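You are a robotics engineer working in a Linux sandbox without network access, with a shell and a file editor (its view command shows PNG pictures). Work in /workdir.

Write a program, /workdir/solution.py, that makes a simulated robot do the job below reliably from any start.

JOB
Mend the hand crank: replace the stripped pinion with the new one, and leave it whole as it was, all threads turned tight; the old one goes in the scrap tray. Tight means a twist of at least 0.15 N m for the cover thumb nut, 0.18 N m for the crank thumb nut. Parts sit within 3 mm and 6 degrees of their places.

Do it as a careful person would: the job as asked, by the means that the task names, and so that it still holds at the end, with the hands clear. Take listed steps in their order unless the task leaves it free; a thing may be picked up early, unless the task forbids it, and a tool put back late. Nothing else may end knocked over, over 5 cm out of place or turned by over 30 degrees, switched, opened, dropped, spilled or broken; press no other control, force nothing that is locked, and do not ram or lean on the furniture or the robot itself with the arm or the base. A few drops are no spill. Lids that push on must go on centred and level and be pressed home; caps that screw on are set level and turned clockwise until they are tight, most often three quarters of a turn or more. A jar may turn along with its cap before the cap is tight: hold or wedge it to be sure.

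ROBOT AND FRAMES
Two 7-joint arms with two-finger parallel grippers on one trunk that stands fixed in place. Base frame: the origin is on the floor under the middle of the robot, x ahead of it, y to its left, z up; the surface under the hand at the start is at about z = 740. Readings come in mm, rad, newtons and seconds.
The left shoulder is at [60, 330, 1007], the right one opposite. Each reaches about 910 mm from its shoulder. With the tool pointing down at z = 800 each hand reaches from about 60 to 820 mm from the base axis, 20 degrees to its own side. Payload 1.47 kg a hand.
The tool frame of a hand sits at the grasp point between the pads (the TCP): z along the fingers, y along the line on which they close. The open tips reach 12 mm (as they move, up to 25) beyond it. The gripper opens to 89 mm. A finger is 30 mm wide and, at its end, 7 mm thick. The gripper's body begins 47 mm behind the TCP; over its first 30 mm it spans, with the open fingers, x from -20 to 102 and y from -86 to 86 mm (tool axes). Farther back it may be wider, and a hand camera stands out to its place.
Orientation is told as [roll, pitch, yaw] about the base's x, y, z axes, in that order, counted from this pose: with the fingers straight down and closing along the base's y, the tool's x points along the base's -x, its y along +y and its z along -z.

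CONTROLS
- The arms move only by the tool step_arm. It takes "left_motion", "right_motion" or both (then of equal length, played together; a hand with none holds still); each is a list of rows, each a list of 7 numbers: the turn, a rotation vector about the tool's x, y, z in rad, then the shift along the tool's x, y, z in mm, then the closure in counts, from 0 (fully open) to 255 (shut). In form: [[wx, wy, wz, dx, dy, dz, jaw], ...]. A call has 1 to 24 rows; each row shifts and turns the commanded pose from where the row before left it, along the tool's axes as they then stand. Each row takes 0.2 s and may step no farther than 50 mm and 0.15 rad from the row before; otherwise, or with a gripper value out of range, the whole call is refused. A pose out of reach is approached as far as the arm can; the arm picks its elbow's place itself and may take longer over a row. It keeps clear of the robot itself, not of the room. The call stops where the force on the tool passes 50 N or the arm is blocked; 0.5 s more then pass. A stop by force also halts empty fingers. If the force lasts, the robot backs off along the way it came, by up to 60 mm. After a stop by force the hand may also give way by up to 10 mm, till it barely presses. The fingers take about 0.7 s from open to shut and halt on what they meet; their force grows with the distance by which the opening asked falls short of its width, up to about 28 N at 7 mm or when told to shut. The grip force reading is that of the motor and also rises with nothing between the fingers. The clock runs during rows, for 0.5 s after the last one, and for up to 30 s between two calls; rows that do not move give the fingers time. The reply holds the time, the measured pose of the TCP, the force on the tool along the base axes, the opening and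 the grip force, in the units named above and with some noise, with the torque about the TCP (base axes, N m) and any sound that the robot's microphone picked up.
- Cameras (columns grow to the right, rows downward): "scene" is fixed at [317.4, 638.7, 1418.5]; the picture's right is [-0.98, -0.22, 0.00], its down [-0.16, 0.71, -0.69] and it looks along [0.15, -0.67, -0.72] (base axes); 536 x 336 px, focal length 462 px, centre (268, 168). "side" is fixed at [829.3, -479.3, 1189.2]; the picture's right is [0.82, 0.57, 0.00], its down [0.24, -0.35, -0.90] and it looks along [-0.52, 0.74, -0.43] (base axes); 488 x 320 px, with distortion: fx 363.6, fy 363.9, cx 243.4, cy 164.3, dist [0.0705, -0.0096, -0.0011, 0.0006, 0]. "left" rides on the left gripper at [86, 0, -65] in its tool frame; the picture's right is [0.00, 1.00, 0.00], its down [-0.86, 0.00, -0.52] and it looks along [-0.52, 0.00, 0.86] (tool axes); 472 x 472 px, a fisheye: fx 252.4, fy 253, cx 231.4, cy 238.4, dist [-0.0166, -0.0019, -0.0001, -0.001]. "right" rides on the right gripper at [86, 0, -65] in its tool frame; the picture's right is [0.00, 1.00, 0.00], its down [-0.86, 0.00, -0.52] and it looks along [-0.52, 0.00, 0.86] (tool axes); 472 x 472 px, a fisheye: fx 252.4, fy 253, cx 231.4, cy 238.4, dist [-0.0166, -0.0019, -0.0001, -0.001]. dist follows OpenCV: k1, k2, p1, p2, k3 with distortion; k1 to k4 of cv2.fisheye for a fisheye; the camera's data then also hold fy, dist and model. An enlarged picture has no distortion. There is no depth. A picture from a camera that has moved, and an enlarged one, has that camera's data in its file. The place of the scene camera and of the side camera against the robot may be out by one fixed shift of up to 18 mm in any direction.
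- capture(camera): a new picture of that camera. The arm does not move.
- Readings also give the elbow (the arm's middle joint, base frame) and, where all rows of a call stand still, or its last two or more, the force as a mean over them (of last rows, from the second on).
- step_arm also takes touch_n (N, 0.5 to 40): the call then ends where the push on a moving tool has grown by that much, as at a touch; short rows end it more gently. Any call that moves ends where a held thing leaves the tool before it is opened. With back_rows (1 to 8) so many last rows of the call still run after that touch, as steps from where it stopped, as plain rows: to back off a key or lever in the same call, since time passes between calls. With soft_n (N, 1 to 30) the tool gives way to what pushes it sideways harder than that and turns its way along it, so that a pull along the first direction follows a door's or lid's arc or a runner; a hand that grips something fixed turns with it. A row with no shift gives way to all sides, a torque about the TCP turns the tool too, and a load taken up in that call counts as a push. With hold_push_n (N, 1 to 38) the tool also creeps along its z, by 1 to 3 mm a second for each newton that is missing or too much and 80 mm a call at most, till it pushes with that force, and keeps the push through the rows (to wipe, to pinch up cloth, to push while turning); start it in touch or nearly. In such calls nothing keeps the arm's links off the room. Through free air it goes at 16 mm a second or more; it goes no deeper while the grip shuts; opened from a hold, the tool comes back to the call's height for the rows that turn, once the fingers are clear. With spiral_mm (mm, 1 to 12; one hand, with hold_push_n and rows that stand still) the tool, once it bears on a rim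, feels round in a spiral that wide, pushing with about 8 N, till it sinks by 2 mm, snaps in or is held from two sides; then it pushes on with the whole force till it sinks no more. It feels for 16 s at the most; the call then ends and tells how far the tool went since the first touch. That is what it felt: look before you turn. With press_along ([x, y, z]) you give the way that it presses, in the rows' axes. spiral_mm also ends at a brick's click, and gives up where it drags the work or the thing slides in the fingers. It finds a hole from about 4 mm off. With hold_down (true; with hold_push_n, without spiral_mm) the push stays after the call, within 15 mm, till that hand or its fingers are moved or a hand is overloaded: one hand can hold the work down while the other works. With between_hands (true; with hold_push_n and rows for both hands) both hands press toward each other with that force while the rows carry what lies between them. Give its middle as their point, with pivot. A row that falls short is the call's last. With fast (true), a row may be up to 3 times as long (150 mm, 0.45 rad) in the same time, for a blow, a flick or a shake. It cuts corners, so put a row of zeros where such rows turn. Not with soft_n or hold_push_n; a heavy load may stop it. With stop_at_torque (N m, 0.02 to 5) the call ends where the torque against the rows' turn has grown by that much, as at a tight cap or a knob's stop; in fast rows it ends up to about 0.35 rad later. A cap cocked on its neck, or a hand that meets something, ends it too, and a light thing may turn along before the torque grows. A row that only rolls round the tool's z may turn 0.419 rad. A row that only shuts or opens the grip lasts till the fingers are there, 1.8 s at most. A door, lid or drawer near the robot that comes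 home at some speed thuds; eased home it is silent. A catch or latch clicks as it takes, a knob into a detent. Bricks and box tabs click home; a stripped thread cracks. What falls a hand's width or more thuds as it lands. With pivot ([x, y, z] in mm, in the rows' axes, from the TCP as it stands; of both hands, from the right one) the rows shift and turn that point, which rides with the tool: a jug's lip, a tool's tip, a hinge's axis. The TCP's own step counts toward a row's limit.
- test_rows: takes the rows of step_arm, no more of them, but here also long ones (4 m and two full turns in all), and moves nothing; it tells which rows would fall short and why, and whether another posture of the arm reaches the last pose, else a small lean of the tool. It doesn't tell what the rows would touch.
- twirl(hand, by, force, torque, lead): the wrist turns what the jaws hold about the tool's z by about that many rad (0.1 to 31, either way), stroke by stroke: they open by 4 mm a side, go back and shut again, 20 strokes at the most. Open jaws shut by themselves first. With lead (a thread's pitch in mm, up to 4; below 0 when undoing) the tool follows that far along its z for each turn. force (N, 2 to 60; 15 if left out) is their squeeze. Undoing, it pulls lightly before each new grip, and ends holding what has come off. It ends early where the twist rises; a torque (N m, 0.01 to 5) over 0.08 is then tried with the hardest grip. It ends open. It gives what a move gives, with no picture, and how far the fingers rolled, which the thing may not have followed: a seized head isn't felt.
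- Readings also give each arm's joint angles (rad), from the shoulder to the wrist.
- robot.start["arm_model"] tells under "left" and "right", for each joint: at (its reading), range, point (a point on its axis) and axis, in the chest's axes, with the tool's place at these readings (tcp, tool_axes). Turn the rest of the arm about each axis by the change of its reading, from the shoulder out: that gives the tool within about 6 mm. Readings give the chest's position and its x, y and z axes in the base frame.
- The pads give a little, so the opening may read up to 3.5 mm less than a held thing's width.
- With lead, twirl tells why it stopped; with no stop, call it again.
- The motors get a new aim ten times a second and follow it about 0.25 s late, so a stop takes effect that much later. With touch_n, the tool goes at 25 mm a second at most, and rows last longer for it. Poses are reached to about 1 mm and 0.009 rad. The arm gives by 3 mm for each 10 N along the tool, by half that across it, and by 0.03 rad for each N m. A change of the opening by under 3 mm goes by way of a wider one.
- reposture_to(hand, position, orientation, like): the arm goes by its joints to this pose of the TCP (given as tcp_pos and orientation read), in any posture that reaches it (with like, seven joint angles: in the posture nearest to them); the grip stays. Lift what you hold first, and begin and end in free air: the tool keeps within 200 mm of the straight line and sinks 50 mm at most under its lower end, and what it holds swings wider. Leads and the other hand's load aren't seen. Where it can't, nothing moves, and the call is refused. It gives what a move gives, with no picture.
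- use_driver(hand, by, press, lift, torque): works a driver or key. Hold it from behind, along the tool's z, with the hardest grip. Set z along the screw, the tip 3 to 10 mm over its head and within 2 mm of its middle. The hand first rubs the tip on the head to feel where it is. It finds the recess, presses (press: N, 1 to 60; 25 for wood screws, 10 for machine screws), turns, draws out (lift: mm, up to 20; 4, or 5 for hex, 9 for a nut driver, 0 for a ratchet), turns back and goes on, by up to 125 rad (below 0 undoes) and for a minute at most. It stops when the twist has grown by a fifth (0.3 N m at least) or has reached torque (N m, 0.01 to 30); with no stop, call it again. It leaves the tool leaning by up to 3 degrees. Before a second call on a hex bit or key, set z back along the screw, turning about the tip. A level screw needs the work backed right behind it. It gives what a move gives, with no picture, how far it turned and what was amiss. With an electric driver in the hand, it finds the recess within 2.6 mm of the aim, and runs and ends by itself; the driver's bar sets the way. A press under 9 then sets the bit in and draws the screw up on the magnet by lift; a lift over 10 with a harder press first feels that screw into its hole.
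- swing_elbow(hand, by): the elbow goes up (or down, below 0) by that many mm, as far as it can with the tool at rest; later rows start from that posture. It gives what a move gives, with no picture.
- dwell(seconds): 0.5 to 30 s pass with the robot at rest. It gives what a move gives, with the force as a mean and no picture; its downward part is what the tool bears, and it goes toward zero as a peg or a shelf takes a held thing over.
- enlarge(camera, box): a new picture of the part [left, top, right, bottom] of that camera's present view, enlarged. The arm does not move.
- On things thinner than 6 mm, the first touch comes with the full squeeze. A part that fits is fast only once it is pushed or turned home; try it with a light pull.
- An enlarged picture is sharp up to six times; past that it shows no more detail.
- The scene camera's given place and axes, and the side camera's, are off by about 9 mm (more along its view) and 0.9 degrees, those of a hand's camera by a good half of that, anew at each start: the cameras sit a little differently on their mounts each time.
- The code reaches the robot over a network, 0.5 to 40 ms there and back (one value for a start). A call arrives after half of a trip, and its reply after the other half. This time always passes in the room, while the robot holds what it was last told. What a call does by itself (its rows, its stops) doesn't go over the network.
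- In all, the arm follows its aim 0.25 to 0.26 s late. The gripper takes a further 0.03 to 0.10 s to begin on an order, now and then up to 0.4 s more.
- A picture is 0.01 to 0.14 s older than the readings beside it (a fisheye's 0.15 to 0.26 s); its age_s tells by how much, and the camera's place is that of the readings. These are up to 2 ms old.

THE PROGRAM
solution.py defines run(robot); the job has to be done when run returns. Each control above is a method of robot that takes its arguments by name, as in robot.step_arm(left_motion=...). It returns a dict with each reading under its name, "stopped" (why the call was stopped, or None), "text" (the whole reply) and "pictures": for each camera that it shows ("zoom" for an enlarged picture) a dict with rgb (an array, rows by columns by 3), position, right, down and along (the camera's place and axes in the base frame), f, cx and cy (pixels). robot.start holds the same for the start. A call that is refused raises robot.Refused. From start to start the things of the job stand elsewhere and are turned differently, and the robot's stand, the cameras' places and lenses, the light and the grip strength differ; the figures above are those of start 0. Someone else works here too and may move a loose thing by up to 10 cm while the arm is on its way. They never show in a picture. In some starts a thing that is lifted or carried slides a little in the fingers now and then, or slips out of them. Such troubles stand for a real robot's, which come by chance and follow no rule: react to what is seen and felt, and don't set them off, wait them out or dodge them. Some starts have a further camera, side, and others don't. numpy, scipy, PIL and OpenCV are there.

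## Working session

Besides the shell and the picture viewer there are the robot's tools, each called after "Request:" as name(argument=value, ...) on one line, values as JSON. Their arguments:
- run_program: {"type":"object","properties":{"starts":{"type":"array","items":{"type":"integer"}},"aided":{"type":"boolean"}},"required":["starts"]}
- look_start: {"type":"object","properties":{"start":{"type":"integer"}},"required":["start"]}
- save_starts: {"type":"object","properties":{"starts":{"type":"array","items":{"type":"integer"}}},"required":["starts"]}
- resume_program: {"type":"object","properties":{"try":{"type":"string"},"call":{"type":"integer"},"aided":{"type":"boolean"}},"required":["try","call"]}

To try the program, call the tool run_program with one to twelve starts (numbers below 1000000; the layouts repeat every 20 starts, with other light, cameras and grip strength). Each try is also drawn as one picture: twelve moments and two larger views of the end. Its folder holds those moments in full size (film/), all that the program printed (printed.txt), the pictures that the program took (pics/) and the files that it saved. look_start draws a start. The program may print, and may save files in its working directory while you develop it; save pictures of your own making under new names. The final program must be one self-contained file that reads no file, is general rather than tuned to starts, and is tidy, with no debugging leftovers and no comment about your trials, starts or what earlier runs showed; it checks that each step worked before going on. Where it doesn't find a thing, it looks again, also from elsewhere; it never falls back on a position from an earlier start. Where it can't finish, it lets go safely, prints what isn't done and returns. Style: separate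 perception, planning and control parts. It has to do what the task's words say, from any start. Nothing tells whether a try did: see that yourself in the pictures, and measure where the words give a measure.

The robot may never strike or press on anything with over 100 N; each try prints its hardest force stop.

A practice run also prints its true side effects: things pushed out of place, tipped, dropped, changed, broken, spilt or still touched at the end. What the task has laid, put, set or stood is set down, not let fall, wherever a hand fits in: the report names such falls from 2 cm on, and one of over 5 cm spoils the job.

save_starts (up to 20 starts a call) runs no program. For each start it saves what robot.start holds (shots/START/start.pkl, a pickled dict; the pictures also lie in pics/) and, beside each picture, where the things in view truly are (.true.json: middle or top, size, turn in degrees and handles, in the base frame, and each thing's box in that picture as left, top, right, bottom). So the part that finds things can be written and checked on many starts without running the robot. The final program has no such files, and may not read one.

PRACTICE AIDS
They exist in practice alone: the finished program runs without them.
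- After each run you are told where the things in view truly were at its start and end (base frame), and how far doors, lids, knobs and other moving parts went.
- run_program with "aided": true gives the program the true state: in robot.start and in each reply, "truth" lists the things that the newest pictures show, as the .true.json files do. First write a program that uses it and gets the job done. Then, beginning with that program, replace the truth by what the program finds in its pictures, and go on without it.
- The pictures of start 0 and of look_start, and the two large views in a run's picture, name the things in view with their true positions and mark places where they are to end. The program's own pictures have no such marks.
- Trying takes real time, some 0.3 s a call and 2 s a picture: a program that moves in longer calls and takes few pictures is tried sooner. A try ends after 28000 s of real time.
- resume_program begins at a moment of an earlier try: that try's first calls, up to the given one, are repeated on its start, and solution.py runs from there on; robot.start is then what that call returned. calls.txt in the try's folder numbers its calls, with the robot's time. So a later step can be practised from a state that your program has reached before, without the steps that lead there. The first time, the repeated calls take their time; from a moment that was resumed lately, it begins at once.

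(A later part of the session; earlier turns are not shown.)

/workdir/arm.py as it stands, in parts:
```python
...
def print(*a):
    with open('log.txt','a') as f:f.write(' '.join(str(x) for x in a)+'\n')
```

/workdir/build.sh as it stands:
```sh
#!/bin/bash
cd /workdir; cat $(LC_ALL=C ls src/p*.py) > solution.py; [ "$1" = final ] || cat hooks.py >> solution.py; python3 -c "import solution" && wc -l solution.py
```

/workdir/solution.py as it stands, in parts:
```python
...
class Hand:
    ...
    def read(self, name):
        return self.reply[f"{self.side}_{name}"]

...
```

Request:
run_program(starts=[244,245,253,256,257,264,267,259], aided=true)

```text
start 244: the program ran to its end; ended at 1110 s after 808 calls; force stops 0; side effects: none; picture: runs/042_start244/film.png
truly, at the start (base frame, mm): hand crank body middle [642.0, 98.0, 796.0], turned -76.0 degrees; new pinion middle [657.0, -46.0, 760.0], turned 118.0 degrees; gear cover middle [645.0, 87.0, 793.0], turned -76.0 degrees; crank arm middle [636.0, 123.0, 843.0], turned -76.0 degrees; cover thumb nut middle [613.0, 44.0, 806.0], turned -76.0 degrees; cover thumb nut middle [693.0, 64.0, 806.0], turned -76.0 degrees; crank thumb nut middle [642.0, 99.0, 835.0], turned -76.0 degrees; scrap top [469.0, -93.0, 756.0], turned 180.0 degrees; scrap tray middle [469.0, -93.0, 763.0], turned 180.0 degrees; hand crank board middle [575.0, 140.0, 755.0], turned -90.0 degrees
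truly, at the end (base frame, mm): hand crank body middle [650.0, 72.0, 796.0], turned -75.0 degrees; large gear middle [649.0, 73.0, 795.0], turned -75.0 degrees; new pinion middle [661.0, 27.0, 786.0], turned 125.0 degrees; gear cover middle [653.0, 62.0, 793.0], turned -75.0 degrees; crank arm middle [643.0, 97.0, 843.0], turned -76.0 degrees; cover thumb nut middle [622.0, 18.0, 806.0], turned 102.0 degrees; cover thumb nut middle [701.0, 39.0, 806.0], turned 121.0 degrees; crank thumb nut middle [650.0, 73.0, 835.0], turned 6.0 degrees; stripped pinion middle [468.0, -93.0, 764.0], turned -90.0 degrees; scrap top [469.0, -93.0, 756.0], turned 180.0 degrees; hand crank board middle [575.0, 140.0, 755.0], turned -90.0 degrees; hand crank leaflet middle [859.0, 126.0, 873.0], turned -94.0 degrees; scrap tray middle [469.0, -93.0, 763.0], turned 180.0 degrees; folded blue shorts middle [520.0, -572.0, 763.0], turned -90.0 degrees; folded blue shorts middle [506.0, -581.0, 747.0], turned -91.0 degrees

start 245: the program ran to its end; ended at 1156 s after 872 calls; force stops 0; side effects: none; picture: runs/042_start245/film.png
truly, at the start (base frame, mm): hand crank body middle [540.0, 149.0, 796.0], turned -122.0 degrees; new pinion middle [421.0, -69.0, 760.0], turned 14.0 degrees; gear cover middle [534.0, 139.0, 793.0], turned -122.0 degrees; crank arm middle [554.0, 171.0, 843.0], turned -122.0 degrees; cover thumb nut middle [482.0, 132.0, 806.0], turned -122.0 degrees; cover thumb nut middle [551.0, 89.0, 806.0], turned -122.0 degrees; crank thumb nut middle [541.0, 149.0, 835.0], turned -122.0 degrees; scrap top [365.0, 70.0, 756.0], turned 148.0 degrees; scrap tray middle [365.0, 70.0, 763.0], turned 148.0 degrees; hand crank board middle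 [475.0, 140.0, 755.0], turned -90.0 degrees; hand crank leaflet middle [767.0, 193.0, 873.0], turned -93.0 degrees; blue shorts middle [646.0, -395.0, 771.0]; grey mending basket middle [660.0, -394.0, 770.0], turned -90.0 degrees
truly, at the end (base frame, mm): hand crank body middle [525.0, 125.0, 796.0], turned -122.0 degrees; large gear middle [526.0, 126.0, 795.0], turned -122.0 degrees; new pinion middle [501.0, 86.0, 786.0], turned 18.0 degrees; gear cover middle [519.0, 115.0, 793.0], turned -122.0 degrees; crank arm middle [539.0, 147.0, 843.0], turned -123.0 degrees; cover thumb nut middle [467.0, 109.0, 806.0], turned -130.0 degrees; cover thumb nut middle [536.0, 65.0, 806.0], turned 76.0 degrees; crank thumb nut middle [526.0, 126.0, 835.0], turned 80.0 degrees; stripped pinion middle [364.0, 69.0, 764.0], turned -21.0 degrees; scrap top [364.0, 70.0, 756.0], turned 148.0 degrees; hand crank board middle [474.0, 140.0, 755.0], turned -90.0 degrees; hand crank leaflet middle [767.0, 193.0, 873.0], turned -93.0 degrees; scrap tray middle [364.0, 70.0, 763.0], turned 148.0 degrees; folded blue shorts middle [420.0, -572.0, 763.0], turned -90.0 degrees; folded blue shorts middle [406.0, -580.0, 747.0], turned -91.0 degrees

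start 253: the program ran to its end; ended at 2582 s after 1832 calls; force stops 0; side effects: none; picture: runs/042_start253/film.png
truly, at the start (base frame, mm): hand crank body middle [415.0, 15.0, 796.0], turned -64.0 degrees; new pinion middle [530.0, -123.0, 760.0], turned 124.0 degrees; gear cover middle [420.0, 5.0, 793.0], turned -64.0 degrees; crank arm middle [403.0, 39.0, 843.0], turned -64.0 degrees; cover thumb nut middle [398.0, -43.0, 806.0], turned -64.0 degrees; cover thumb nut middle [471.0, -7.0, 806.0], turned -64.0 degrees; crank thumb nut middle [414.0, 16.0, 835.0], turned -64.0 degrees; scrap top [445.0, -178.0, 756.0], turned -77.0 degrees; scrap tray middle [445.0, -178.0, 763.0], turned -77.0 degrees; hand crank board middle [475.0, 40.0, 755.0], turned -90.0 degrees; blue shorts middle [646.0, -495.0, 771.0]; grey mending basket middle [660.0, -494.0, 770.0], turned -90.0 degrees; hand crank leaflet middle [785.0, 21.0, 873.0], turned -89.0 degrees
truly, at the end (base frame, mm): hand crank body middle [425.0, -4.0, 796.0], turned -64.0 degrees; large gear middle [425.0, -3.0, 795.0], turned -64.0 degrees; new pinion middle [446.0, -46.0, 786.0], turned 136.0 degrees; gear cover middle [431.0, -14.0, 793.0], turned -64.0 degrees; crank arm middle [415.0, 20.0, 843.0], turned -66.0 degrees; cover thumb nut middle [409.0, -62.0, 806.0], turned 135.0 degrees; cover thumb nut middle [482.0, -26.0, 806.0], turned 36.0 degrees; crank thumb nut middle [425.0, -3.0, 835.0], turned 135.0 degrees; stripped pinion middle [451.0, -197.0, 764.0], turned -167.0 degrees; scrap top [451.0, -197.0, 756.0], turned -77.0 degrees; hand crank board middle [475.0, 40.0, 755.0], turned -90.0 degrees; scrap tray middle [451.0, -197.0, 763.0], turned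 -77.0 degrees; folded blue shorts middle [420.0, -672.0, 763.0], turned -90.0 degrees; folded blue shorts middle [406.0, -680.0, 747.0], turned -91.0 degrees; hand crank leaflet middle [785.0, 21.0, 873.0], turned -89.0 degrees; blue shorts middle [646.0, -495.0, 771.0]

start 256: the program ran to its end; ended at 1254 s after 932 calls; force stops 0; side effects: none; picture: runs/042_start256/film.png
truly, at the start (base frame, mm): hand crank body middle [524.0, 274.0, 796.0], turned -42.0 degrees; new pinion middle [423.0, 97.0, 760.0], turned 100.0 degrees; gear cover middle [532.0, 266.0, 793.0], turned -42.0 degrees; crank arm middle [504.0, 291.0, 843.0], turned -42.0 degrees; cover thumb nut middle [530.0, 213.0, 806.0], turned -42.0 degrees; cover thumb nut middle [585.0, 274.0, 806.0], turned -42.0 degrees; crank thumb nut middle [523.0, 274.0, 835.0], turned -42.0 degrees; scrap top [539.0, -100.0, 756.0], turned 178.0 degrees; scrap tray middle [539.0, -100.0, 763.0], turned 178.0 degrees; hand crank board middle [525.0, 140.0, 755.0], turned -90.0 degrees
truly, at the end (base frame, mm): hand crank body middle [544.0, 255.0, 796.0], turned -42.0 degrees; new pinion middle [580.0, 224.0, 786.0], turned 98.0 degrees; gear cover middle [553.0, 248.0, 793.0], turned -42.0 degrees; crank arm middle [526.0, 273.0, 843.0], turned -44.0 degrees; cover thumb nut middle [551.0, 195.0, 806.0], turned 119.0 degrees; cover thumb nut middle [605.0, 256.0, 806.0], turned -35.0 degrees; crank thumb nut middle [544.0, 256.0, 835.0], turned 59.0 degrees; stripped pinion middle [540.0, -100.0, 764.0], turned -92.0 degrees; scrap top [539.0, -100.0, 756.0], turned 178.0 degrees; hand crank board middle [525.0, 140.0, 755.0], turned -90.0 degrees; folded blue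 shorts middle [470.0, -572.0, 763.0], turned -90.0 degrees; folded blue shorts middle [456.0, -581.0, 747.0], turned -91.0 degrees; hand crank leaflet middle [828.0, 132.0, 873.0], turned -89.0 degrees; scrap tray middle [539.0, -100.0, 763.0], turned 178.0 degrees

start 257: the program ran to its end; ended at 1124 s after 835 calls; force stops 0; side effects: none; picture: runs/042_start257/film.png
truly, at the start (base frame, mm): hand crank body middle [541.0, 170.0, 796.0], turned -95.0 degrees; new pinion middle [376.0, 143.0, 760.0], turned -145.0 degrees; gear cover middle [540.0, 159.0, 793.0], turned -95.0 degrees; crank arm middle [544.0, 196.0, 843.0], turned -95.0 degrees; cover thumb nut middle [497.0, 129.0, 806.0], turned -95.0 degrees; cover thumb nut middle [578.0, 122.0, 806.0], turned -95.0 degrees; crank thumb nut middle [541.0, 171.0, 835.0], turned -95.0 degrees; scrap top [427.0, -67.0, 756.0], turned -156.0 degrees; hand crank board middle [475.0, 190.0, 755.0], turned -90.0 degrees; scrap tray middle [427.0, -67.0, 763.0], turned -156.0 degrees; hand crank leaflet middle [747.0, 266.0, 873.0], turned -89.0 degrees
truly, at the end (base frame, mm): hand crank body middle [540.0, 147.0, 796.0], turned -94.0 degrees; new pinion middle [537.0, 101.0, 786.0], turned -154.0 degrees; gear cover middle [539.0, 136.0, 793.0], turned -94.0 degrees; crank arm middle [541.0, 173.0, 843.0], turned -93.0 degrees; cover thumb nut middle [496.0, 106.0, 806.0], turned 44.0 degrees; cover thumb nut middle [577.0, 100.0, 806.0], turned 59.0 degrees; crank thumb nut middle [540.0, 148.0, 835.0], turned -30.0 degrees; stripped pinion middle [428.0, -66.0, 764.0], turned -66.0 degrees; scrap top [427.0, -67.0, 756.0], turned -156.0 degrees; hand crank board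 middle [475.0, 191.0, 755.0], turned -90.0 degrees; hand crank leaflet middle [747.0, 266.0, 873.0], turned -89.0 degrees; scrap tray middle [427.0, -67.0, 763.0], turned -156.0 degrees; folded blue shorts middle [420.0, -522.0, 763.0], turned -90.0 degrees; folded blue shorts middle [406.0, -530.0, 747.0], turned -91.0 degrees

start 264: the program ran to its end; ended at 1024 s after 772 calls; force stops 0; side effects: none; picture: runs/042_start264/film.png
truly, at the start (base frame, mm): hand crank body middle [642.0, 98.0, 796.0], turned -76.0 degrees; new pinion middle [657.0, -46.0, 760.0], turned 118.0 degrees; gear cover middle [645.0, 87.0, 793.0], turned -76.0 degrees; crank arm middle [636.0, 123.0, 843.0], turned -76.0 degrees; cover thumb nut middle [613.0, 44.0, 806.0], turned -76.0 degrees; cover thumb nut middle [693.0, 64.0, 806.0], turned -76.0 degrees; crank thumb nut middle [642.0, 99.0, 835.0], turned -76.0 degrees; scrap top [469.0, -93.0, 756.0], turned 180.0 degrees; scrap tray middle [469.0, -93.0, 763.0], turned 180.0 degrees; hand crank board middle [575.0, 140.0, 755.0], turned -90.0 degrees; hand crank leaflet middle [859.0, 126.0, 873.0], turned -94.0 degrees
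truly, at the end (base frame, mm): hand crank body middle [643.0, 98.0, 796.0], turned -76.0 degrees; large gear middle [643.0, 99.0, 795.0], turned -76.0 degrees; new pinion middle [654.0, 53.0, 786.0], turned 125.0 degrees; gear cover middle [646.0, 87.0, 793.0], turned -76.0 degrees; crank arm middle [637.0, 123.0, 843.0], turned -76.0 degrees; cover thumb nut middle [614.0, 44.0, 806.0], turned 62.0 degrees; cover thumb nut middle [694.0, 65.0, 806.0], turned 119.0 degrees; crank thumb nut middle [643.0, 99.0, 835.0], turned 127.0 degrees; stripped pinion middle [469.0, -93.0, 764.0], turned -89.0 degrees; scrap top [469.0, -93.0, 756.0], turned 180.0 degrees; hand crank board middle [575.0, 140.0, 755.0], turned -90.0 degrees; hand crank leaflet middle [859.0, 126.0, 873.0], turned -94.0 degrees; scrap tray middle [469.0, -93.0, 763.0], turned 180.0 degrees; folded blue shorts middle [520.0, -572.0, 763.0], turned -90.0 degrees; folded blue shorts middle [506.0, -580.0, 747.0], turned -91.0 degrees

start 267: the program ran to its end; ended at 1110 s after 848 calls; force stops 0; side effects: none; picture: runs/042_start267/film.png
truly, at the start (base frame, mm): hand crank body middle [631.0, 141.0, 796.0], turned -96.0 degrees; new pinion middle [696.0, 261.0, 760.0], turned -60.0 degrees; gear cover middle [630.0, 130.0, 793.0], turned -96.0 degrees; crank arm middle [633.0, 167.0, 843.0], turned -96.0 degrees; cover thumb nut middle [585.0, 100.0, 806.0], turned -96.0 degrees; cover thumb nut middle [667.0, 92.0, 806.0], turned -96.0 degrees; crank thumb nut middle [631.0, 142.0, 835.0], turned -96.0 degrees; scrap top [505.0, -50.0, 756.0], turned -90.0 degrees; scrap tray middle [505.0, -50.0, 763.0], turned -90.0 degrees; hand crank board middle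 [575.0, 240.0, 755.0], turned -90.0 degrees; blue shorts middle [746.0, -295.0, 771.0]; folded blue shorts middle [520.0, -472.0, 763.0], turned -90.0 degrees; folded blue shorts middle [506.0, -481.0, 747.0], turned -91.0 degrees; grey mending basket middle [760.0, -294.0, 770.0], turned -90.0 degrees
truly, at the end (base frame, mm): hand crank body middle [629.0, 140.0, 796.0], turned -96.0 degrees; large gear middle [629.0, 141.0, 795.0], turned -96.0 degrees; new pinion middle [624.0, 93.0, 786.0], turned -56.0 degrees; gear cover middle [628.0, 129.0, 793.0], turned -96.0 degrees; crank arm middle [632.0, 166.0, 843.0], turned -97.0 degrees; cover thumb nut middle [583.0, 100.0, 806.0], turned 88.0 degrees; cover thumb nut middle [665.0, 91.0, 806.0], turned 147.0 degrees; crank thumb nut middle [629.0, 141.0, 835.0], turned 103.0 degrees; stripped pinion middle [504.0, -52.0, 764.0], turned -160.0 degrees; scrap top [504.0, -50.0, 756.0], turned -90.0 degrees; hand crank board middle [575.0, 240.0, 755.0], turned -90.0 degrees; hand crank leaflet middle [878.0, 228.0, 873.0], turned -79.0 degrees; scrap tray middle [504.0, -50.0, 763.0], turned -90.0 degrees; folded blue shorts middle [520.0, -472.0, 763.0], turned -90.0 degrees; folded blue shorts middle [506.0, -481.0, 747.0], turned -91.0 degrees

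start 259: the program ran to its end; ended at 1146 s after 867 calls; force stops 0; side effects: none; picture: runs/042_start259/film.png
truly, at the start (base frame, mm): hand crank body middle [560.0, -7.0, 796.0], turned -94.0 degrees; new pinion middle [607.0, 179.0, 760.0], turned -179.0 degrees; gear cover middle [559.0, -19.0, 793.0], turned -94.0 degrees; crank arm middle [562.0, 19.0, 843.0], turned -94.0 degrees; cover thumb nut middle [516.0, -49.0, 806.0], turned -94.0 degrees; cover thumb nut middle [598.0, -55.0, 806.0], turned -94.0 degrees; crank thumb nut middle [560.0, -6.0, 835.0], turned -94.0 degrees; scrap top [503.0, -203.0, 756.0], turned 180.0 degrees; scrap tray middle [503.0, -203.0, 763.0], turned 180.0 degrees; hand crank board middle [575.0, 40.0, 755.0], turned -90.0 degrees
truly, at the end (base frame, mm): hand crank body middle [560.0, -8.0, 796.0], turned -95.0 degrees; large gear middle [560.0, -7.0, 795.0], turned -95.0 degrees; new pinion middle [556.0, -55.0, 786.0], turned -175.0 degrees; gear cover middle [558.0, -19.0, 793.0], turned -95.0 degrees; crank arm middle [562.0, 18.0, 843.0], turned -95.0 degrees; cover thumb nut middle [515.0, -49.0, 806.0], turned 94.0 degrees; cover thumb nut middle [597.0, -56.0, 806.0], turned 62.0 degrees; crank thumb nut middle [560.0, -7.0, 835.0], turned 102.0 degrees; stripped pinion middle [505.0, -203.0, 764.0], turned -90.0 degrees; scrap top [503.0, -203.0, 756.0], turned 180.0 degrees; hand crank board middle [575.0, 40.0, 755.0], turned -90.0 degrees; scrap tray middle [503.0, -203.0, 763.0], turned 180.0 degrees; hand crank leaflet middle [865.0, 69.0, 873.0], turned -92.0 degrees; folded blue shorts middle [520.0, -672.0, 763.0], turned -90.0 degrees; folded blue shorts middle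 [506.0, -680.0, 747.0], turned -91.0 degrees
```

```bash
cd /workdir; for r in 253 267 259 256 245; do echo == $r; grep -E "CHAOS|!!|clearing|< locate|END|REFUSED" runs/042_start$r/log.txt | cut -c1-170 | sed 's/  */ /g' | head -60; done
```

```text
== 253
 284.4 #211 CHAOS drop cover thumb nut corner (-57.5 -29.3 24.4 | 0.0 0.3 30.2)
 287.5 #213 !! set_down Lost chaos in take_off/park/set_down
 316.2 #237 < locate = (362.3 58.9 752.0 | 1.3 -1.9 -36.2)
 348.4 #243 < clearing cover thumb nut = [body (425.1 -5.2 752.4 | 0.0 0.0 -63.8) (364.7 117.8 788.5 | 0.0 0.0 116.2) (381.9 82.8 791.5 | 0.0 0.0 116.2)]
 377.9 #258 !! rescue Lost the cover thumb nut may have moved in recover/rescue
 404.4 #280 < locate = (362.2 58.8 751.9 | 1.4 -0.9 -72.0)
 594.4 #420 CHAOS drop stripped pinion corner (62.6 -7.3 27.1 | 0.3 -57.6 -90.1)
 597.5 #422 !! set_down Lost chaos in scrap/set_down
1211.9 #850 < locate = (410.5 -115.7 767.3 | -179.5 0.8 -152.9)
1242.1 #856 < clearing stripped pinion = [tray (449.9 -196.6 752.4 | 0.0 0.0 103.0) (449.4 -194.6 785.5 | 0.0 0.0 -77.0) (458.2 -232.6 788.5 | 0.0 0.0 -77.0)]
1266.3 #871 !! rescue Lost the stripped pinion may have moved in recover/rescue
1862.2 #1287 < locate = (410.6 -115.8 767.5 | -179.1 -0.7 -54.5)
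1902.8 #1307 !! set_down Lost the stripped pinion is not seen to stand in recover/rescue/park/set_down
1936.5 #1331 < locate = (369.1 -100.6 764.3 | -95.4 66.9 -134.5)
2024.8 #1403 !! find Lost the new pinion is not where it was in fit/bring/take/reach_for/find
2053.9 #1426 < locate = (556.2 -72.1 751.0 | -0.8 -1.0 -14.6)
2581.9 #1832 END cpu 226
== 267
 174.7 #133 !! set_down Lost a part slipped out of the fingers in take_off/park/set_down
 203.2 #157 < locate = (567.6 172.0 753.3 | 0.2 -4.6 -96.7)
 336.4 #251 !! lift Lost a part slipped out of the fingers in take_off/unscrew/lift
 369.1 #275 < locate = (666.7 91.6 805.5 | 0.9 0.3 -104.2)
 564.2 #424 !! set_down Lost a part slipped out of the fingers in scrap/set_down
 596.1 #448 < locate = (562.0 6.4 752.3 | 1.7 0.9 -5.3)
1110.1 #848 END cpu 29
== 259
 158.9 #113 !! set_down Lost a part slipped out of the fingers in take_off/park/set_down
 189.0 #137 < locate = (507.4 115.1 752.1 | -0.4 0.6 115.7)
 425.9 #313 !! set_down Lost a part slipped out of the fingers in take_off/park/set_down
 505.8 #374 < locate = (535.8 14.6 799.1 | -0.4 -0.3 -97.7)
 698.8 #529 !! find Lost the cover thumb nut is not where it was in screw_on/bring/take/reach_for/find
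 726.8 #552 < locate = (585.8 316.5 752.1 | -0.1 0.2 101.6)
1145.5 #867 END cpu 26
== 256
 678.8 #527 CHAOS drop cover thumb nut corner (-59.5 -28.9 24.6 | 0.1 -0.3 0.5)
 681.9 #529 !! slide_on Lost chaos in screw_on/bring/slide_on
 710.4 #553 < locate = (462.8 294.3 752.1 | 0.2 -2.1 -24.4)
 747.2 #559 < clearing cover thumb nut = [body (542.2 257.9 751.9 | 0.0 0.0 -42.0) (440.4 349.5 788.0 | 0.0 0.0 138.0) (469.4 323.4 791.0 | 0.0 0.0 138.0)]
 778.1 #574 !! rescue Lost the cover thumb nut may have moved in recover/rescue
 803.7 #596 < locate = (462.9 293.4 752.1 | -0.5 0.9 109.9)
 963.4 #717 !! reach_for Lost the hand can't get at the crank arm in fit/bring/take/reach_for
 989.6 #739 < locate = (511.0 134.2 753.0 | 0.5 -4.4 -41.9)
1080.5 #812 !! find Lost the crank thumb nut is not where it was in screw_on/bring/take/reach_for/find
1110.5 #835 < locate = (614.3 434.7 751.7 | -0.1 -0.1 113.5)
1254.2 #932 END cpu 53
== 245
 386.2 #293 CHAOS drop cover thumb nut corner (-56.8 -28.3 21.1 | -0.0 0.5 30.0)
 389.4 #295 !! set_down Lost chaos in take_off/park/set_down
 418.4 #319 < locate = (543.9 210.3 755.7 | 4.0 -27.8 -126.8)
 439.9 #325 < clearing cover thumb nut = [body (526.5 128.5 752.0 | 0.0 0.0 -122.2) (599.6 244.4 788.1 | 0.0 0.0 57.8) (578.8 211.4 791.1 | 0.0 0.0 57.8)]
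 468.9 #340 !! rescue Lost the cover thumb nut may have moved in recover/rescue
 494.4 #362 < locate = (543.7 209.8 752.2 | -0.9 -0.2 78.4)
 586.4 #426 CHAOS drop stripped pinion corner (0.6 46.2 13.1 | 0.6 -56.9 -90.5)
 589.6 #428 !! set_down Lost chaos in scrap/set_down
 619.1 #452 < locate = (338.4 31.9 761.3 | -44.3 40.5 -178.3)
1156.1 #872 END cpu 36
```

```bash
cd /workdir && echo '{}' > cfg.json && rm -rf runs/*/pics && cp -r src src_bak_042 && ./build.sh final && cat src/p1_head.py && awk 'length>120' solution.py; python3 -m pyflakes solution.py 2>&1 | head; python3 - <<'E'
import ast,re
s=open('/workdir/solution.py').read();t=ast.parse(s)
names=set()
for n in ast.walk(t):
    if isinstance(n,(ast.FunctionDef,ast.ClassDef)):names.add(n.name)
    if isinstance(n,ast.Name) and isinstance(n.ctx,ast.Store):names.add(n.id)
    if isinstance(n,ast.Attribute) and isinstance(n.ctx,ast.Store):names.add(n.attr)
    if isinstance(n,(ast.Import,ast.ImportFrom)):names|={a.asname or a.name for a in n.names}
print([n for n in names if len(re.findall(r'\b'+n+r'\b',s))<2])
print(re.findall(r'open\(|pickle|truth|print\(|TODO|debug',s))
E
```

```text
2044 solution.py
"""Mend the hand crank: take it apart, swap the pinion and put it together again.

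Lengths are in mm and angles in rad. A pose is a 4 x 4 matrix in the base frame.
"""
from contextlib import suppress
from copy import copy
from dataclasses import dataclass, field, replace
from functools import partial, reduce
from itertools import chain, islice, product
from operator import itemgetter

import cv2
import numpy as np
from numpy.lib.stride_tricks import sliding_window_view
from scipy.ndimage import binary_erosion, maximum_filter1d
from scipy.optimize import least_squares
from scipy.spatial import cKDTree
from scipy.spatial.transform import Rotation


class Failure(Exception):
    """A step could not be done."""


# ================================================================ geometry

def wrap(angle, period=2 * np.pi):
    return (angle + period / 2) % period - period / 2


def heading(angle):
    return np.array([np.cos(angle), np.sin(angle), 0.0])


def frame(position, axes=np.eye(3)):
    pose = np.eye(4)
    pose[:3, :3], pose[:3, 3] = axes, position
    return pose


def upright(position, yaw=0.0):
    return frame(position, Rotation.from_euler("z", yaw).as_matrix())


def pitched(position, yaw, pitch):
    return frame(position, Rotation.from_euler("yz", [pitch, yaw]).as_matrix())


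def twist(motion):
    """The pose made of a shift (first three numbers) and a rotation vector."""
    return frame(motion[:3], Rotation.from_rotvec(motion[3:]).as_matrix())


def apply(pose, points):
    return np.asarray(points, float) @ pose[:3, :3].T + pose[:3, 3]


def yaw_of(pose):
    return np.arctan2(pose[1, 0], pose[0, 0])


def levelled(pose):
    return upright(pose[:3, 3], yaw_of(pose))


def raised(pose, by):
    return frame([0, 0, by]) @ pose


def tilt_of(pose):
    return np.arccos(np.clip(pose[2, 2], -1, 1))


def at_height(point, z):
    return np.array([point[0], point[1], z], float)


def distance(a, b):
    """The distance between two points, seen from above."""
    return float(np.hypot(a[0] - b[0], a[1] - b[1]))

python3.13: No module named pyflakes
['run', 'ROLL']
['print(']
```

```bash
cd /workdir && cat src/p3_vision.py src/p3b_tumbled.py
```

```text
# ================================================================ perception

def camera_pose(picture):
    axes = np.column_stack([picture["right"], picture["down"], picture["along"]])
    return frame(picture["position"], Rotation.from_matrix(axes).as_matrix())


def project(lens, camera, points):
    """The pixels at which a camera with this lens and pose shows some points."""
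    local = apply(np.linalg.inv(camera), points)
    if lens.get("model") == "fisheye":
        radius = np.hypot(local[..., 0], local[..., 1]) + 1e-9
        angle = np.minimum(np.arctan2(radius, local[..., 2]), 1.4)
        scale = angle * np.polyval([*lens["dist"][::-1], 1], angle ** 2) / radius
    else:
        scale = 1 / np.maximum(local[..., 2], 1)
    return local[..., :2] * scale[..., None] * [lens["f"], lens.get("fy", lens["f"])] + [lens["cx"], lens["cy"]]


def behind_hand(hand, opening, eye, points):
    """Which points the gripper hides from its own camera."""
    to_hand = np.linalg.inv(hand)
    eye, local = apply(to_hand, eye), apply(to_hand, points)
    hidden = np.zeros(local.shape[:-1], bool)
    for x in (16, 0, -16):
        share = (eye[0] - x) / np.maximum(eye[0] - local[..., 0], 1e-6)
        crossing = eye + share[..., None] * (local - eye)
        aside = np.abs(crossing[..., 1]) - opening / 2
        above = crossing[..., 2] + tip_reach(opening) + 2
        finger = (aside > -0.5) & (aside < 11 + 0.6 * above) & (above > 0)
        hidden |= (share < 1) & (finger | (above > 65))
    return hidden


class View:
    """A picture and the pose of its camera; mount is the error of that camera's given place."""

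    def __init__(self, picture, mount, hand, opening):
        self.picture, self.mount, self.hand, self.opening = picture, mount, hand, opening
        self.given = camera_pose(picture)
        self.tones = {0: np.log(np.asarray(picture["rgb"], np.float32) + 20)}
        self.open = np.ones(self.tones[0].shape[:2], np.uint8)

    @property
    def camera(self):
        return self.given @ self.mount

    def project(self, points):
        return project(self.picture, self.camera, points)

    def block(self, points):
        """Leave out the part of the picture that a thing with these corners fills, and a rim round it."""
        points = np.vstack([points + 2 * heading(angle) for angle in np.arange(4) * np.pi / 2])
        cv2.fillConvexPoly(self.open, cv2.convexHull(self.project(points).astype(np.int32)), 0)

    def block_round(self, points, radius):
        """Leave out the parts of the picture that balls of this radius round some points fill."""
        for point, pixel in zip(points, self.project(points).astype(int)):
            cv2.circle(self.open, pixel.tolist(), round(radius / self.pixel_size(point)), 0, -1)

    def shows(self, points, margin=3):
        """Which points lie in the picture and are not behind the hand or its load."""
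        pixels = self.project(points)
        size = np.array(self.open.shape[::-1])
        shown = np.all((pixels > margin) & (pixels < size - margin), axis=-1)
        if self.picture.get("model") == "fisheye":
            shown &= np.linalg.norm(pixels - size / 2, axis=-1) < 0.53 * size[0]
        cells = np.clip(pixels, 0, size - 1).astype(int)
        hidden = behind_hand(self.hand, self.opening, self.camera[:3, 3], points)
        return shown & ~hidden & (self.open[cells[..., 1], cells[..., 0]] > 0)

    def sample(self, pixels, blur=0.0):
        blur = round(blur, 1)
        if blur not in self.tones:
            self.tones[blur] = cv2.GaussianBlur(self.tones[0], (0, 0), blur)
        return cv2.remap(self.tones[blur], (pixels - 0.5).astype(np.float32), None, cv2.INTER_LINEAR,
                         borderMode=cv2.BORDER_REPLICATE)

    def pixel_size(self, point):
        """How many mm a pixel spans at that point."""
        return np.linalg.norm(point - self.camera[:3, 3]) / self.picture["f"]

    def plan(self, grid):
        """The picture spread on a level grid of points, and which of them it shows."""
        middle = grid[len(grid) // 2, grid.shape[1] // 2]
        blur = 0.4 * abs(grid[0, 1, 0] - grid[0, 0, 0]) / self.pixel_size(middle)
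        blur = 1.4 ** np.clip(round(np.log(blur) / np.log(1.4)), -2, 5)
        return self.sample(self.project(grid), blur), self.shows(grid)


def level_grid(middle, half, cell):
    steps = np.arange(-half, half + 1) * cell
    x, y = np.meshgrid(middle[0] + steps, middle[1] + steps)
    return np.stack([x, y, np.full_like(x, middle[2])], axis=-1)


def edge_field(view, grid):
    """Edge directions on a level grid as complex numbers of twice their angle, of size up to 1."""
    tone, shown = view.plan(grid)
    across, along = (cv2.Sobel(tone, cv2.CV_32F, *order) / 8 for order in ((1, 0), (0, 1)))
    slope = across + 1j * along
    edges = (slope ** 2).sum(axis=-1) / ((np.abs(slope) ** 2).sum(axis=-1) + 0.06 ** 2) * shown
    return cv2.GaussianBlur(edges.real, (0, 0), 0.7) + 1j * cv2.GaussianBlur(edges.imag, (0, 0), 0.7)


def search(view, edges, guess, reach, yaws=(0.0,), cell=1.0):
    """The level pose within reach of the guess, turned by one of the yaws, whose edges fit best."""
    span = int(np.ceil(reach / cell))
    half = span + int(np.hypot(*edges.points[:, :2].T).max() / cell) + 2
    origin = guess[:3, 3]
    levels = np.round(edges.points[:, 2] / cell)
    fields = {level: edge_field(view, level_grid(origin + [0, 0, level * cell], half, cell))
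              for level in np.unique(levels)}
    best_score, best = -np.inf, guess
    for turn in yaws:
        pose = upright(origin, yaw_of(guess) + turn)
        facing = edges.facing(pose, view.camera[:3, 3])
        cells = np.round((apply(pose, edges.points) - origin)[:, :2] / cell).astype(int) + half - span
        tangents = edges.tangents @ pose[:3, :3].T
        expected = -(tangents[:, 0] - 1j * tangents[:, 1]) ** 2 * edges.weights
        score = np.zeros((2 * span + 1, 2 * span + 1))
        for i in np.flatnonzero(facing):
            column, row = cells[i]
            score += (fields[levels[i]][row:row + 2 * span + 1, column:column + 2 * span + 1] * expected[i]).real
        score /= edges.weights[facing].sum()
        row, column = np.unravel_index(score.argmax(), score.shape)
        if score[row, column] > best_score:
            best_score = score[row, column]
            best = upright(origin + [(column - span) * cell, (row - span) * cell, 0], yaw_of(pose))
    return best, best_score


@dataclass
class Matches:
    """Points of a model with the picture's edges that were found across them."""
    points: np.ndarray
    pixels: np.ndarray
    normals: np.ndarray
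    weights: np.ndarray
    pixel_size: float
    sought: float

    def misses(self, view, pose):
        offsets = view.project(apply(pose, self.points)) - self.pixels
        return (offsets * self.normals).sum(axis=1) * self.pixel_size

    def share(self, view, pose, tolerance=0.3):
        """The share of the visible model edges that lie on an edge of the picture."""
        close = np.abs(self.misses(view, pose)) < max(tolerance, self.pixel_size)
        return float(self.weights[close].sum() / self.sought)


def match_edges(view, edges, pose, reach):
    """For each visible model point the strongest edge, or gold line, within reach across it."""
    points = apply(pose, edges.points)
    used = edges.facing(pose, view.camera[:3, 3]) & view.shows(points)
    if used.sum() < 12:
        return None
    size = view.pixel_size(points[used].mean(axis=0))
    pixels = view.project(points[used])
    along = view.project(points[used] + 0.2 * edges.tangents[used] @ pose[:3, :3].T) - pixels
    along /= np.linalg.norm(along, axis=1, keepdims=True) + 1e-9
    normals = along[:, ::-1] * [1, -1]
    width = int(np.clip(round(0.9 / size / 0.5), 3, 30))
    count = int(np.ceil(max(reach / size, 1.5) / 0.5))
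    steps = np.arange(-count - width, count + width + 1) * 0.5
    line = pixels[:, None] + steps[:, None] * normals[:, None]
    blur = max(0.7, 0.06 / size)
    profile = sum(view.sample(line + k * blur * along[:, None], blur) for k in (-1.5, 0, 1.5)) / 3
    inner = slice(width, -width)
    step = np.linalg.norm(np.roll(profile, -2, 1) - np.roll(profile, 2, 1), axis=-1)[:, inner] * blur
    gold = profile[..., 0] - 0.5 * profile[..., 2]
    gold = cv2.blur(gold, (width // 2 * 2 + 1, 1))
    ridge = (gold - np.maximum(np.roll(gold, width, 1), np.roll(gold, -width, 1)))[:, inner]
    strength = np.where(edges.lines[used, None], 2 * ridge, step)
    peaks = np.zeros_like(strength, bool)
    peaks[:, 1:-1] = (strength[:, 1:-1] >= strength[:, :-2]) & (strength[:, 1:-1] > strength[:, 2:])
    nearness = np.exp(-0.5 * (steps[inner] / steps[inner][-1]) ** 2)
    merit = np.where(peaks & (strength > 0.05), strength / (strength + 0.3) * nearness, 0)
    rows = np.flatnonzero(merit.max(axis=1) > 0)
    if len(rows) < 10:
        return None
    index = merit[rows].argmax(axis=1)
    before, peak, after = (strength[rows, index + k] for k in (-1, 0, 1))
    offset = steps[inner][index] + 0.25 * (after - before) / (2 * peak - before - after)
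    return Matches(edges.points[used][rows], pixels[rows] + offset[:, None] * normals[rows], normals[rows],
                   edges.weights[used][rows], size, edges.weights[used].sum())


X, Y, Z, ROLL, PITCH, YAW = range(6)


def adjust(found, pose, free, pivot, reach):
    """The pose, moved by the free motions about a pivot, that best fits some views and their matches."""
    steps = np.diag([1, 1, 1, 0.02, 0.02, 0.02])[list(free)]
    weights = np.concatenate([m.weights for _, m in found])

    def moved(motion):
        return pivot @ twist(motion) @ np.linalg.inv(pivot) @ pose

    def misses(motion):
        return np.concatenate([m.misses(view, moved(motion)) for view, m in found])

    start = misses(np.zeros(6))
    slopes = np.array([10 * (misses(0.1 * step) - start) for step in steps])
    values = np.zeros(len(steps))
    for _ in range(12):
        trust = weights / (1 + weights * ((start + values @ slopes) * 4 / reach) ** 2)
        values = np.linalg.solve(slopes * trust @ slopes.T + 1e-3 * np.eye(len(steps)), -slopes * trust @ start)
    return moved(values @ steps)


def refine(view, edges, pose, free, axes=np.eye(3), reaches=(1.6, 0.8, 0.5)):
    """Fit a pose to the picture's edges by the free motions along some axes.

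    Gives the pose and the share of the model's edges that the picture confirms.
    """
    for reach in reaches:
        matches = match_edges(view, edges, pose, reach)
        if matches is None:
            return pose, 0.0
        pose = adjust([(view, matches)], pose, free, frame(pose[:3, 3], axes), reach)
    return pose, matches.share(view, pose)


def fit_lying(view, shape, guess, reach, turn):
    """The level pose, within reach and turn of a guess, of a part that rests on something, and its share."""
    edges = shape.edges.moved(shape.stance)
    turn, step = min(turn, shape.period / 2), min(1.2 / shape.solid.radius, shape.period / 10 or 1.0)
    yaws = np.arange(-(turn // step), turn // step + 1) * step
    pose = search(view, edges, guess, reach, yaws, cell=0.5 if shape.small else 1.0)[0]
    return refine(view, edges, pose, (X, Y, YAW) if shape.period else (X, Y))


def fit_gripped(view, shape, guess):
    """The pose of a part between the fingers, where it may have slid and tipped, and its share."""
    free = (X, Y, Z, PITCH, YAW) if shape.period else (X, Y, Z, PITCH)
    fit = partial(refine, view, shape.edges, free=free, axes=view.hand[:3, :3], reaches=(2.0, 1.2, 0.6, 0.4))
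    best = fit(guess)
    for rise, pitch in ((0, 0), (-4, 0), (4, 0), (-8, 0), (-2, 0.2), (-2, -0.2), (-4, 0.45), (-4, -0.45)):
        if best[1] > 0.72:
            break
        tipped = view.hand @ twist([0, 0, 0, 0, pitch, 0]) @ np.linalg.inv(view.hand) @ guess
        lean = frame([0, 0, 0], levelled(guess)[:3, :3].T @ tipped[:3, :3])
        start = search(view, shape.edges.moved(lean), raised(levelled(guess), rise), 9, cell=0.7)[0]
        best = max(best, fit(start @ lean), key=lambda found: found[1])
    return best


def calibrate(views, poses, edges):
    """The camera's mounting error and the pose of a thing that was fitted in each of the views."""
    mount = np.eye(4)
    pose = upright(np.mean([p[:3, 3] for p in poses], axis=0), yaw_of(poses[0]))
    unit = np.array([1, 1, 1, 0.005, 0.005, 0.005, 1, 1, 1, 0.02])
    for reach in (0.8, 0.8, 0.5):
        found = [(view, match_edges(view, edges, p, reach)) for view, p in zip(views, poses)]
        found = [(view, matches) for view, matches in found if matches]

        def moved(values):
            values = values * unit
            return mount @ twist(values[:6]), upright(pose[:3, 3] + values[6:9], yaw_of(pose) + values[9])

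        def misses(values):
            trial_mount, trial_pose = moved(values)
            for view in views:
                view.mount = trial_mount
            return np.concatenate([m.misses(view, trial_pose) for view, m in found] + [0.02 * values])

        start = least_squares(misses, np.zeros(10)).x
        values = least_squares(misses, start, loss="cauchy", f_scale=0.2).x
        misses(values)
        mount, pose = moved(values)
        poses = [pose] * len(views)
    return mount, pose, float(np.mean([m.share(view, pose) for view, m in found]))


@dataclass
class Blob:
    """A patch that is not the mat's colour."""
    pose: np.ndarray
    size: np.ndarray
    area: float
    red: float
    points: np.ndarray


def hues_of(tones):
    return tones[..., ::2] - tones[..., 1:2]


def is_mat(tones, shown, colour):
    return shown & (np.linalg.norm(hues_of(tones) - colour, axis=-1) < 0.13)


class Chart:
    """What some views show on a level square: the mat, told by its colour, and the things on it."""
    CELL = 2.0

    def __init__(self, views, middle, reach, colour=None):
        self.grid = level_grid(middle, int(reach / self.CELL), self.CELL)
        tones, shown = map(np.array, zip(*(view.plan(self.grid) for view in views)))
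        hues = hues_of(tones)
        if colour is None:
            green = shown & (hues.max(axis=-1) < -0.05)
            if green.sum() < 5000:
                raise Failure("no mat is in sight")
            colour = np.median(hues[green], axis=0)
        hues = hues - colour
        self.colour = colour
        self.seen = shown.any(axis=0)
        bare = is_mat(tones, shown, colour)
        contrast = np.array([cv2.morphologyEx(tone[..., 1], cv2.MORPH_GRADIENT, np.ones((3, 3))) for tone in tones])
        self.bare = bare.any(axis=0)
        self.marked = (shown & (~bare | (contrast > 0.3))).any(axis=0)
        self.red = (shown & (hues[..., 0] > 0.5) & (hues[..., 1] > 0.05)).any(axis=0) & ~self.bare

    def mat(self):
        """The lowest and the highest x and y of the mat."""
        bare = cv2.morphologyEx(self.bare.astype(np.uint8), cv2.MORPH_OPEN, np.ones((5, 5), np.uint8))
        labels, stats = cv2.connectedComponentsWithStats(bare)[1:3]
        points = self.grid[labels == 1 + stats[1:, cv2.CC_STAT_AREA].argmax()][:, :2]
        return np.percentile(points, 0.5, axis=0) - 2, np.percentile(points, 99.5, axis=0) + 2

    def blobs(self, mask):
        """The patches of a mask, largest first."""
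        mask = cv2.morphologyEx(mask.astype(np.uint8), cv2.MORPH_OPEN, np.ones((3, 3), np.uint8))
        count, labels = cv2.connectedComponents(mask)
        found = []
        for patch in (labels == label for label in range(1, count)):
            points = self.grid[patch]
            middle, size, angle = cv2.minAreaRect(points[:, :2].astype(np.float32))
            pose = upright([*middle, points[0, 2]], np.radians(angle + 90 * (size[1] > size[0])))
            found.append(Blob(pose, np.sort(size)[::-1] + self.CELL, patch.sum() * self.CELL ** 2,
                              self.red[patch].mean(), points))
        return sorted(found, key=lambda blob: -blob.area)

    def inside(self, low, high):
        return np.all((self.grid[..., :2] > low) & (self.grid[..., :2] < high), axis=-1)

    def things(self, low, high):
        """The patches between two corners that are neither mat nor red in any view."""
        red = cv2.dilate(self.red.astype(np.uint8), np.ones((3, 3), np.uint8)) > 0
        return self.blobs(self.inside(low, high) & self.seen & ~self.bare & ~red)

    def traces(self, low, high):
        """The patches between two corners where any view shows something other than plain mat."""
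        return self.blobs(self.inside(low, high) & self.marked)

    def trays(self, low, high):
        """The red patches of the tray's size near the mat."""
        red = cv2.morphologyEx(self.red.astype(np.uint8), cv2.MORPH_CLOSE, np.ones((7, 7), np.uint8))
        return [blob for blob in self.blobs(red) if np.all(np.abs(blob.size - TRAY_SIZE[:2]) < 22)
                and np.all((blob.pose[:2, 3] > low - 40) & (blob.pose[:2, 3] < high + 40))]


PLAINLY_SEEN = 0.68


@dataclass
class Hideout:
    """Where a lost part may be: within reach of a place on the mat, up to some rise over it, or at a likely pose."""
    place: np.ndarray
    reach: float
    rise: float
    likely: tuple = ()

    @property
    def middle(self):
        return self.place + [0, 0, 8 + self.rise / 2]


def evidence(view, colour, corner, levels, width, cell):
    """For each cell of a box, how well a view shows an edge in each of eight directions, and no mat, there."""
    half, layers = width // 2, []
    for level in range(levels):
        grid = level_grid(corner + np.array([half, half, level]) * cell, half, cell)
        edges = edge_field(view, grid)
        layers.append([*(-(edges * np.exp(-2j * k * np.pi / 8)).real for k in range(8)),
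                       -1.0 * is_mat(*view.plan(grid), colour)])
    return (100 * np.swapaxes(layers, 0, 1)).astype(np.int8)


def leans(shape):
    """Ways in which a part can lean, each with the turns about the vertical that look different."""
    for tilt in np.radians(np.arange(0, 181, 18)):
        around = int(20 * np.sin(tilt)) + 1
        for spin in [0.0] if shape.small else np.arange(around) * 2 * np.pi / around:
            count = around if shape.small else 40
            yield Rotation.from_euler("zy", [spin, tilt]).as_matrix(), np.arange(count) * 2 * np.pi / count


def search_tumbled(views, colour, shape, hideout):
    """Rough poses of a part in a hideout, the likeliest first."""
    solid, cell, place = shape.solid, 2.0 if shape.small else 3.0, hideout.place
    margin, span, levels = int(solid.extent / cell) + 2, int(hideout.reach / cell), int(hideout.rise / cell) + 2
    corner = place - np.array([span + margin, span + margin, 1]) * cell
    volumes = [evidence(view, colour, corner, levels + 2 * margin, 2 * (span + margin) + 1, cell) for view in views]
    windows = sliding_window_view(np.array(volumes), (levels, 2 * span + 1, 2 * span + 1), axis=(2, 3, 4))
    sights = np.array([view.camera[:3, 3] - hideout.middle for view in views])
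    sources, found = np.arange(128) % len(views), []
    for axes, yaws in leans(shape):
        lean = frame(-axes @ solid.middle, axes)
        lean = raised(lean, -solid.foot(lean)[2])
        edges = solid.contour(apply(np.linalg.inv(lean), [0, 0, 300]))
        picks = np.linspace(0, len(edges.points) - 1, 96).astype(int)
        points, tangents = np.vstack([edges.points[picks], solid.inner[:32]]), edges.tangents[picks]
        for yaw in yaws:
            pose = upright([0, 0, 0], yaw) @ lean
            cells = np.maximum(np.round(apply(pose, points) / cell).astype(int) + [margin, margin, 0], 0)
            along, sight = tangents @ pose[:3, :3].T, sights[sources[:96]]
            along -= along[:, 2:] / sight[:, 2:] * sight
            kinds = np.r_[np.round(np.arctan2(along[:, 1], along[:, 0]) * 8 / np.pi).astype(int) % 8, [8] * 32]
            score = windows[(sources, kinds, *cells.T[::-1])].sum(axis=0, dtype=np.int16)
            for _ in range(3):
                z, y, x = np.unravel_index(score.argmax(), score.shape)
                found.append((score[z, y, x], frame(corner + np.array([x + margin, y + margin, z]) * cell) @ pose))
                score[:, max(y - 3, 0):y + 4, max(x - 3, 0):x + 4] = -20000
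    return [pose for _, pose in sorted(found, key=itemgetter(0), reverse=True)]


def distinct(shape, poses):
    """Those of the poses that are unlike all before them."""
    marks = shape.solid.middle + ([[0, 0, 0], [0, 0, 14]] if shape.small else 45 * np.eye(3))
    kept = np.empty((0, *marks.shape))
    for pose in poses:
        if np.all(np.linalg.norm(kept - apply(pose, marks), axis=-1).max(axis=-1) > (6 if shape.small else 12)):
            kept = np.vstack([kept, [apply(pose, marks)]])
            yield pose


def contour_among(view, solid, pose, others):
    """The contour of a solid that a view shows past some other solids, and the weight of its whole contour."""
    eye = view.camera[:3, 3]
    edges = solid.contour(apply(np.linalg.inv(pose), eye))
    whole = edges.weights.sum()
    for other, at in others:
        local = np.linalg.inv(at)
        edges = edges.where(lambda *_: ~other.hides(apply(local @ pose, edges.points), apply(local, eye)))
    return edges, whole


def fit_tumbled(views, solid, pose, reaches, others):
    """Fit a solid's pose to some views. Gives it and the share of the solid's contour that they confirm."""
    for reach in reaches:
        contours, wholes = zip(*(contour_among(view, solid, pose, others) for view in views))
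        found = [(view, match_edges(view, edges, pose, reach)) for view, edges in zip(views, contours)]
        found = [(view, matches) for view, matches in found if matches]
        if len(found) < 2:
            return pose, 0.0
        pose = adjust(found, pose, range(6), frame(apply(pose, solid.middle)), reach)
    confirmed = sum(matches.share(view, pose, 0.7) * matches.sought for view, matches in found)
    return pose, confirmed / max(sum(matches.sought for _, matches in found), 0.75 * sum(wholes))


def hue_seen(views, solid, pose, others):
    """The median hue that some views show, past some other solids, within a solid's outline."""
    points, tones = apply(pose, solid.inner), []
    for view in views:
        shown = view.shows(points)
        for other, at in others:
            shown &= ~other.hides(*(apply(np.linalg.inv(at), p) for p in (points, view.camera[:3, 3])))
        tones.extend(view.sample(view.project(points)[None], 1.0)[0, shown])
    return np.median(hues_of(np.array(tones)), axis=0) if tones else np.zeros(2)


def find_tumbled(views, colour, shape, hideout, others):
    """The pose of a part that lies anyhow, on the ground or on other solids, and how far the views bear it out."""
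    solid, ground = shape.solid, hideout.place[2]

    def overlap(pose):
        inner = apply(pose, solid.inner)
        return sum(other.contains(apply(np.linalg.inv(at), inner)).mean() for other, at in others)

    def fit(guess, reaches, screens=()):
        pose, share = fit_tumbled(views, solid, guess, reaches, screens)
        sunk = max(ground - solid.foot(pose)[2] - 1.5, 0)
        discoloured = max(np.linalg.norm(hue_seen(views, solid, pose, others) - colour - shape.hue) - 0.2, 0)
        return pose, share / shape.whole - 0.08 * sunk - 2 * overlap(pose) - 0.7 * discoloured

    def best_in(region):
        guesses = chain(region.likely, distinct(shape, search_tumbled(views, colour, shape, region)))
        guesses = (pose for pose in guesses if overlap(pose) < 0.25)
        rough = sorted((fit(guess, (4.0, 3.0, 2.0)) for guess in islice(guesses, 40)), key=itemgetter(1))
        fine = (fit(pose, (4.0, 3.0, 2.0, 2.0, 1.2), others) for pose, _ in rough[-6:])
        return max(fine, key=itemgetter(1), default=(None, 0.0))

    best = best_in(hideout)
    if 0.4 < best[1] < 0.8:
        foot = solid.foot(best[0])
        best = max(best, best_in(Hideout(at_height(foot, max(foot[2] - 3, ground)), 6.0, 6.0)), key=itemgetter(1))
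    return best
```

```bash
cd /workdir && cp solution.py v/final_c.py && tail -12 solution.py
```

```text
def run(robot):
    job = Job(robot)
    steps = job.steps()
    for done, (name, step) in enumerate(steps):
        try:
            step()
        except (Failure, robot.Refused) as failure:
            job.fitter.give_up()
            print(f"Stopped: {failure}. Not done: {'; '.join(name for name, _ in steps[done:])}.")
            return
```

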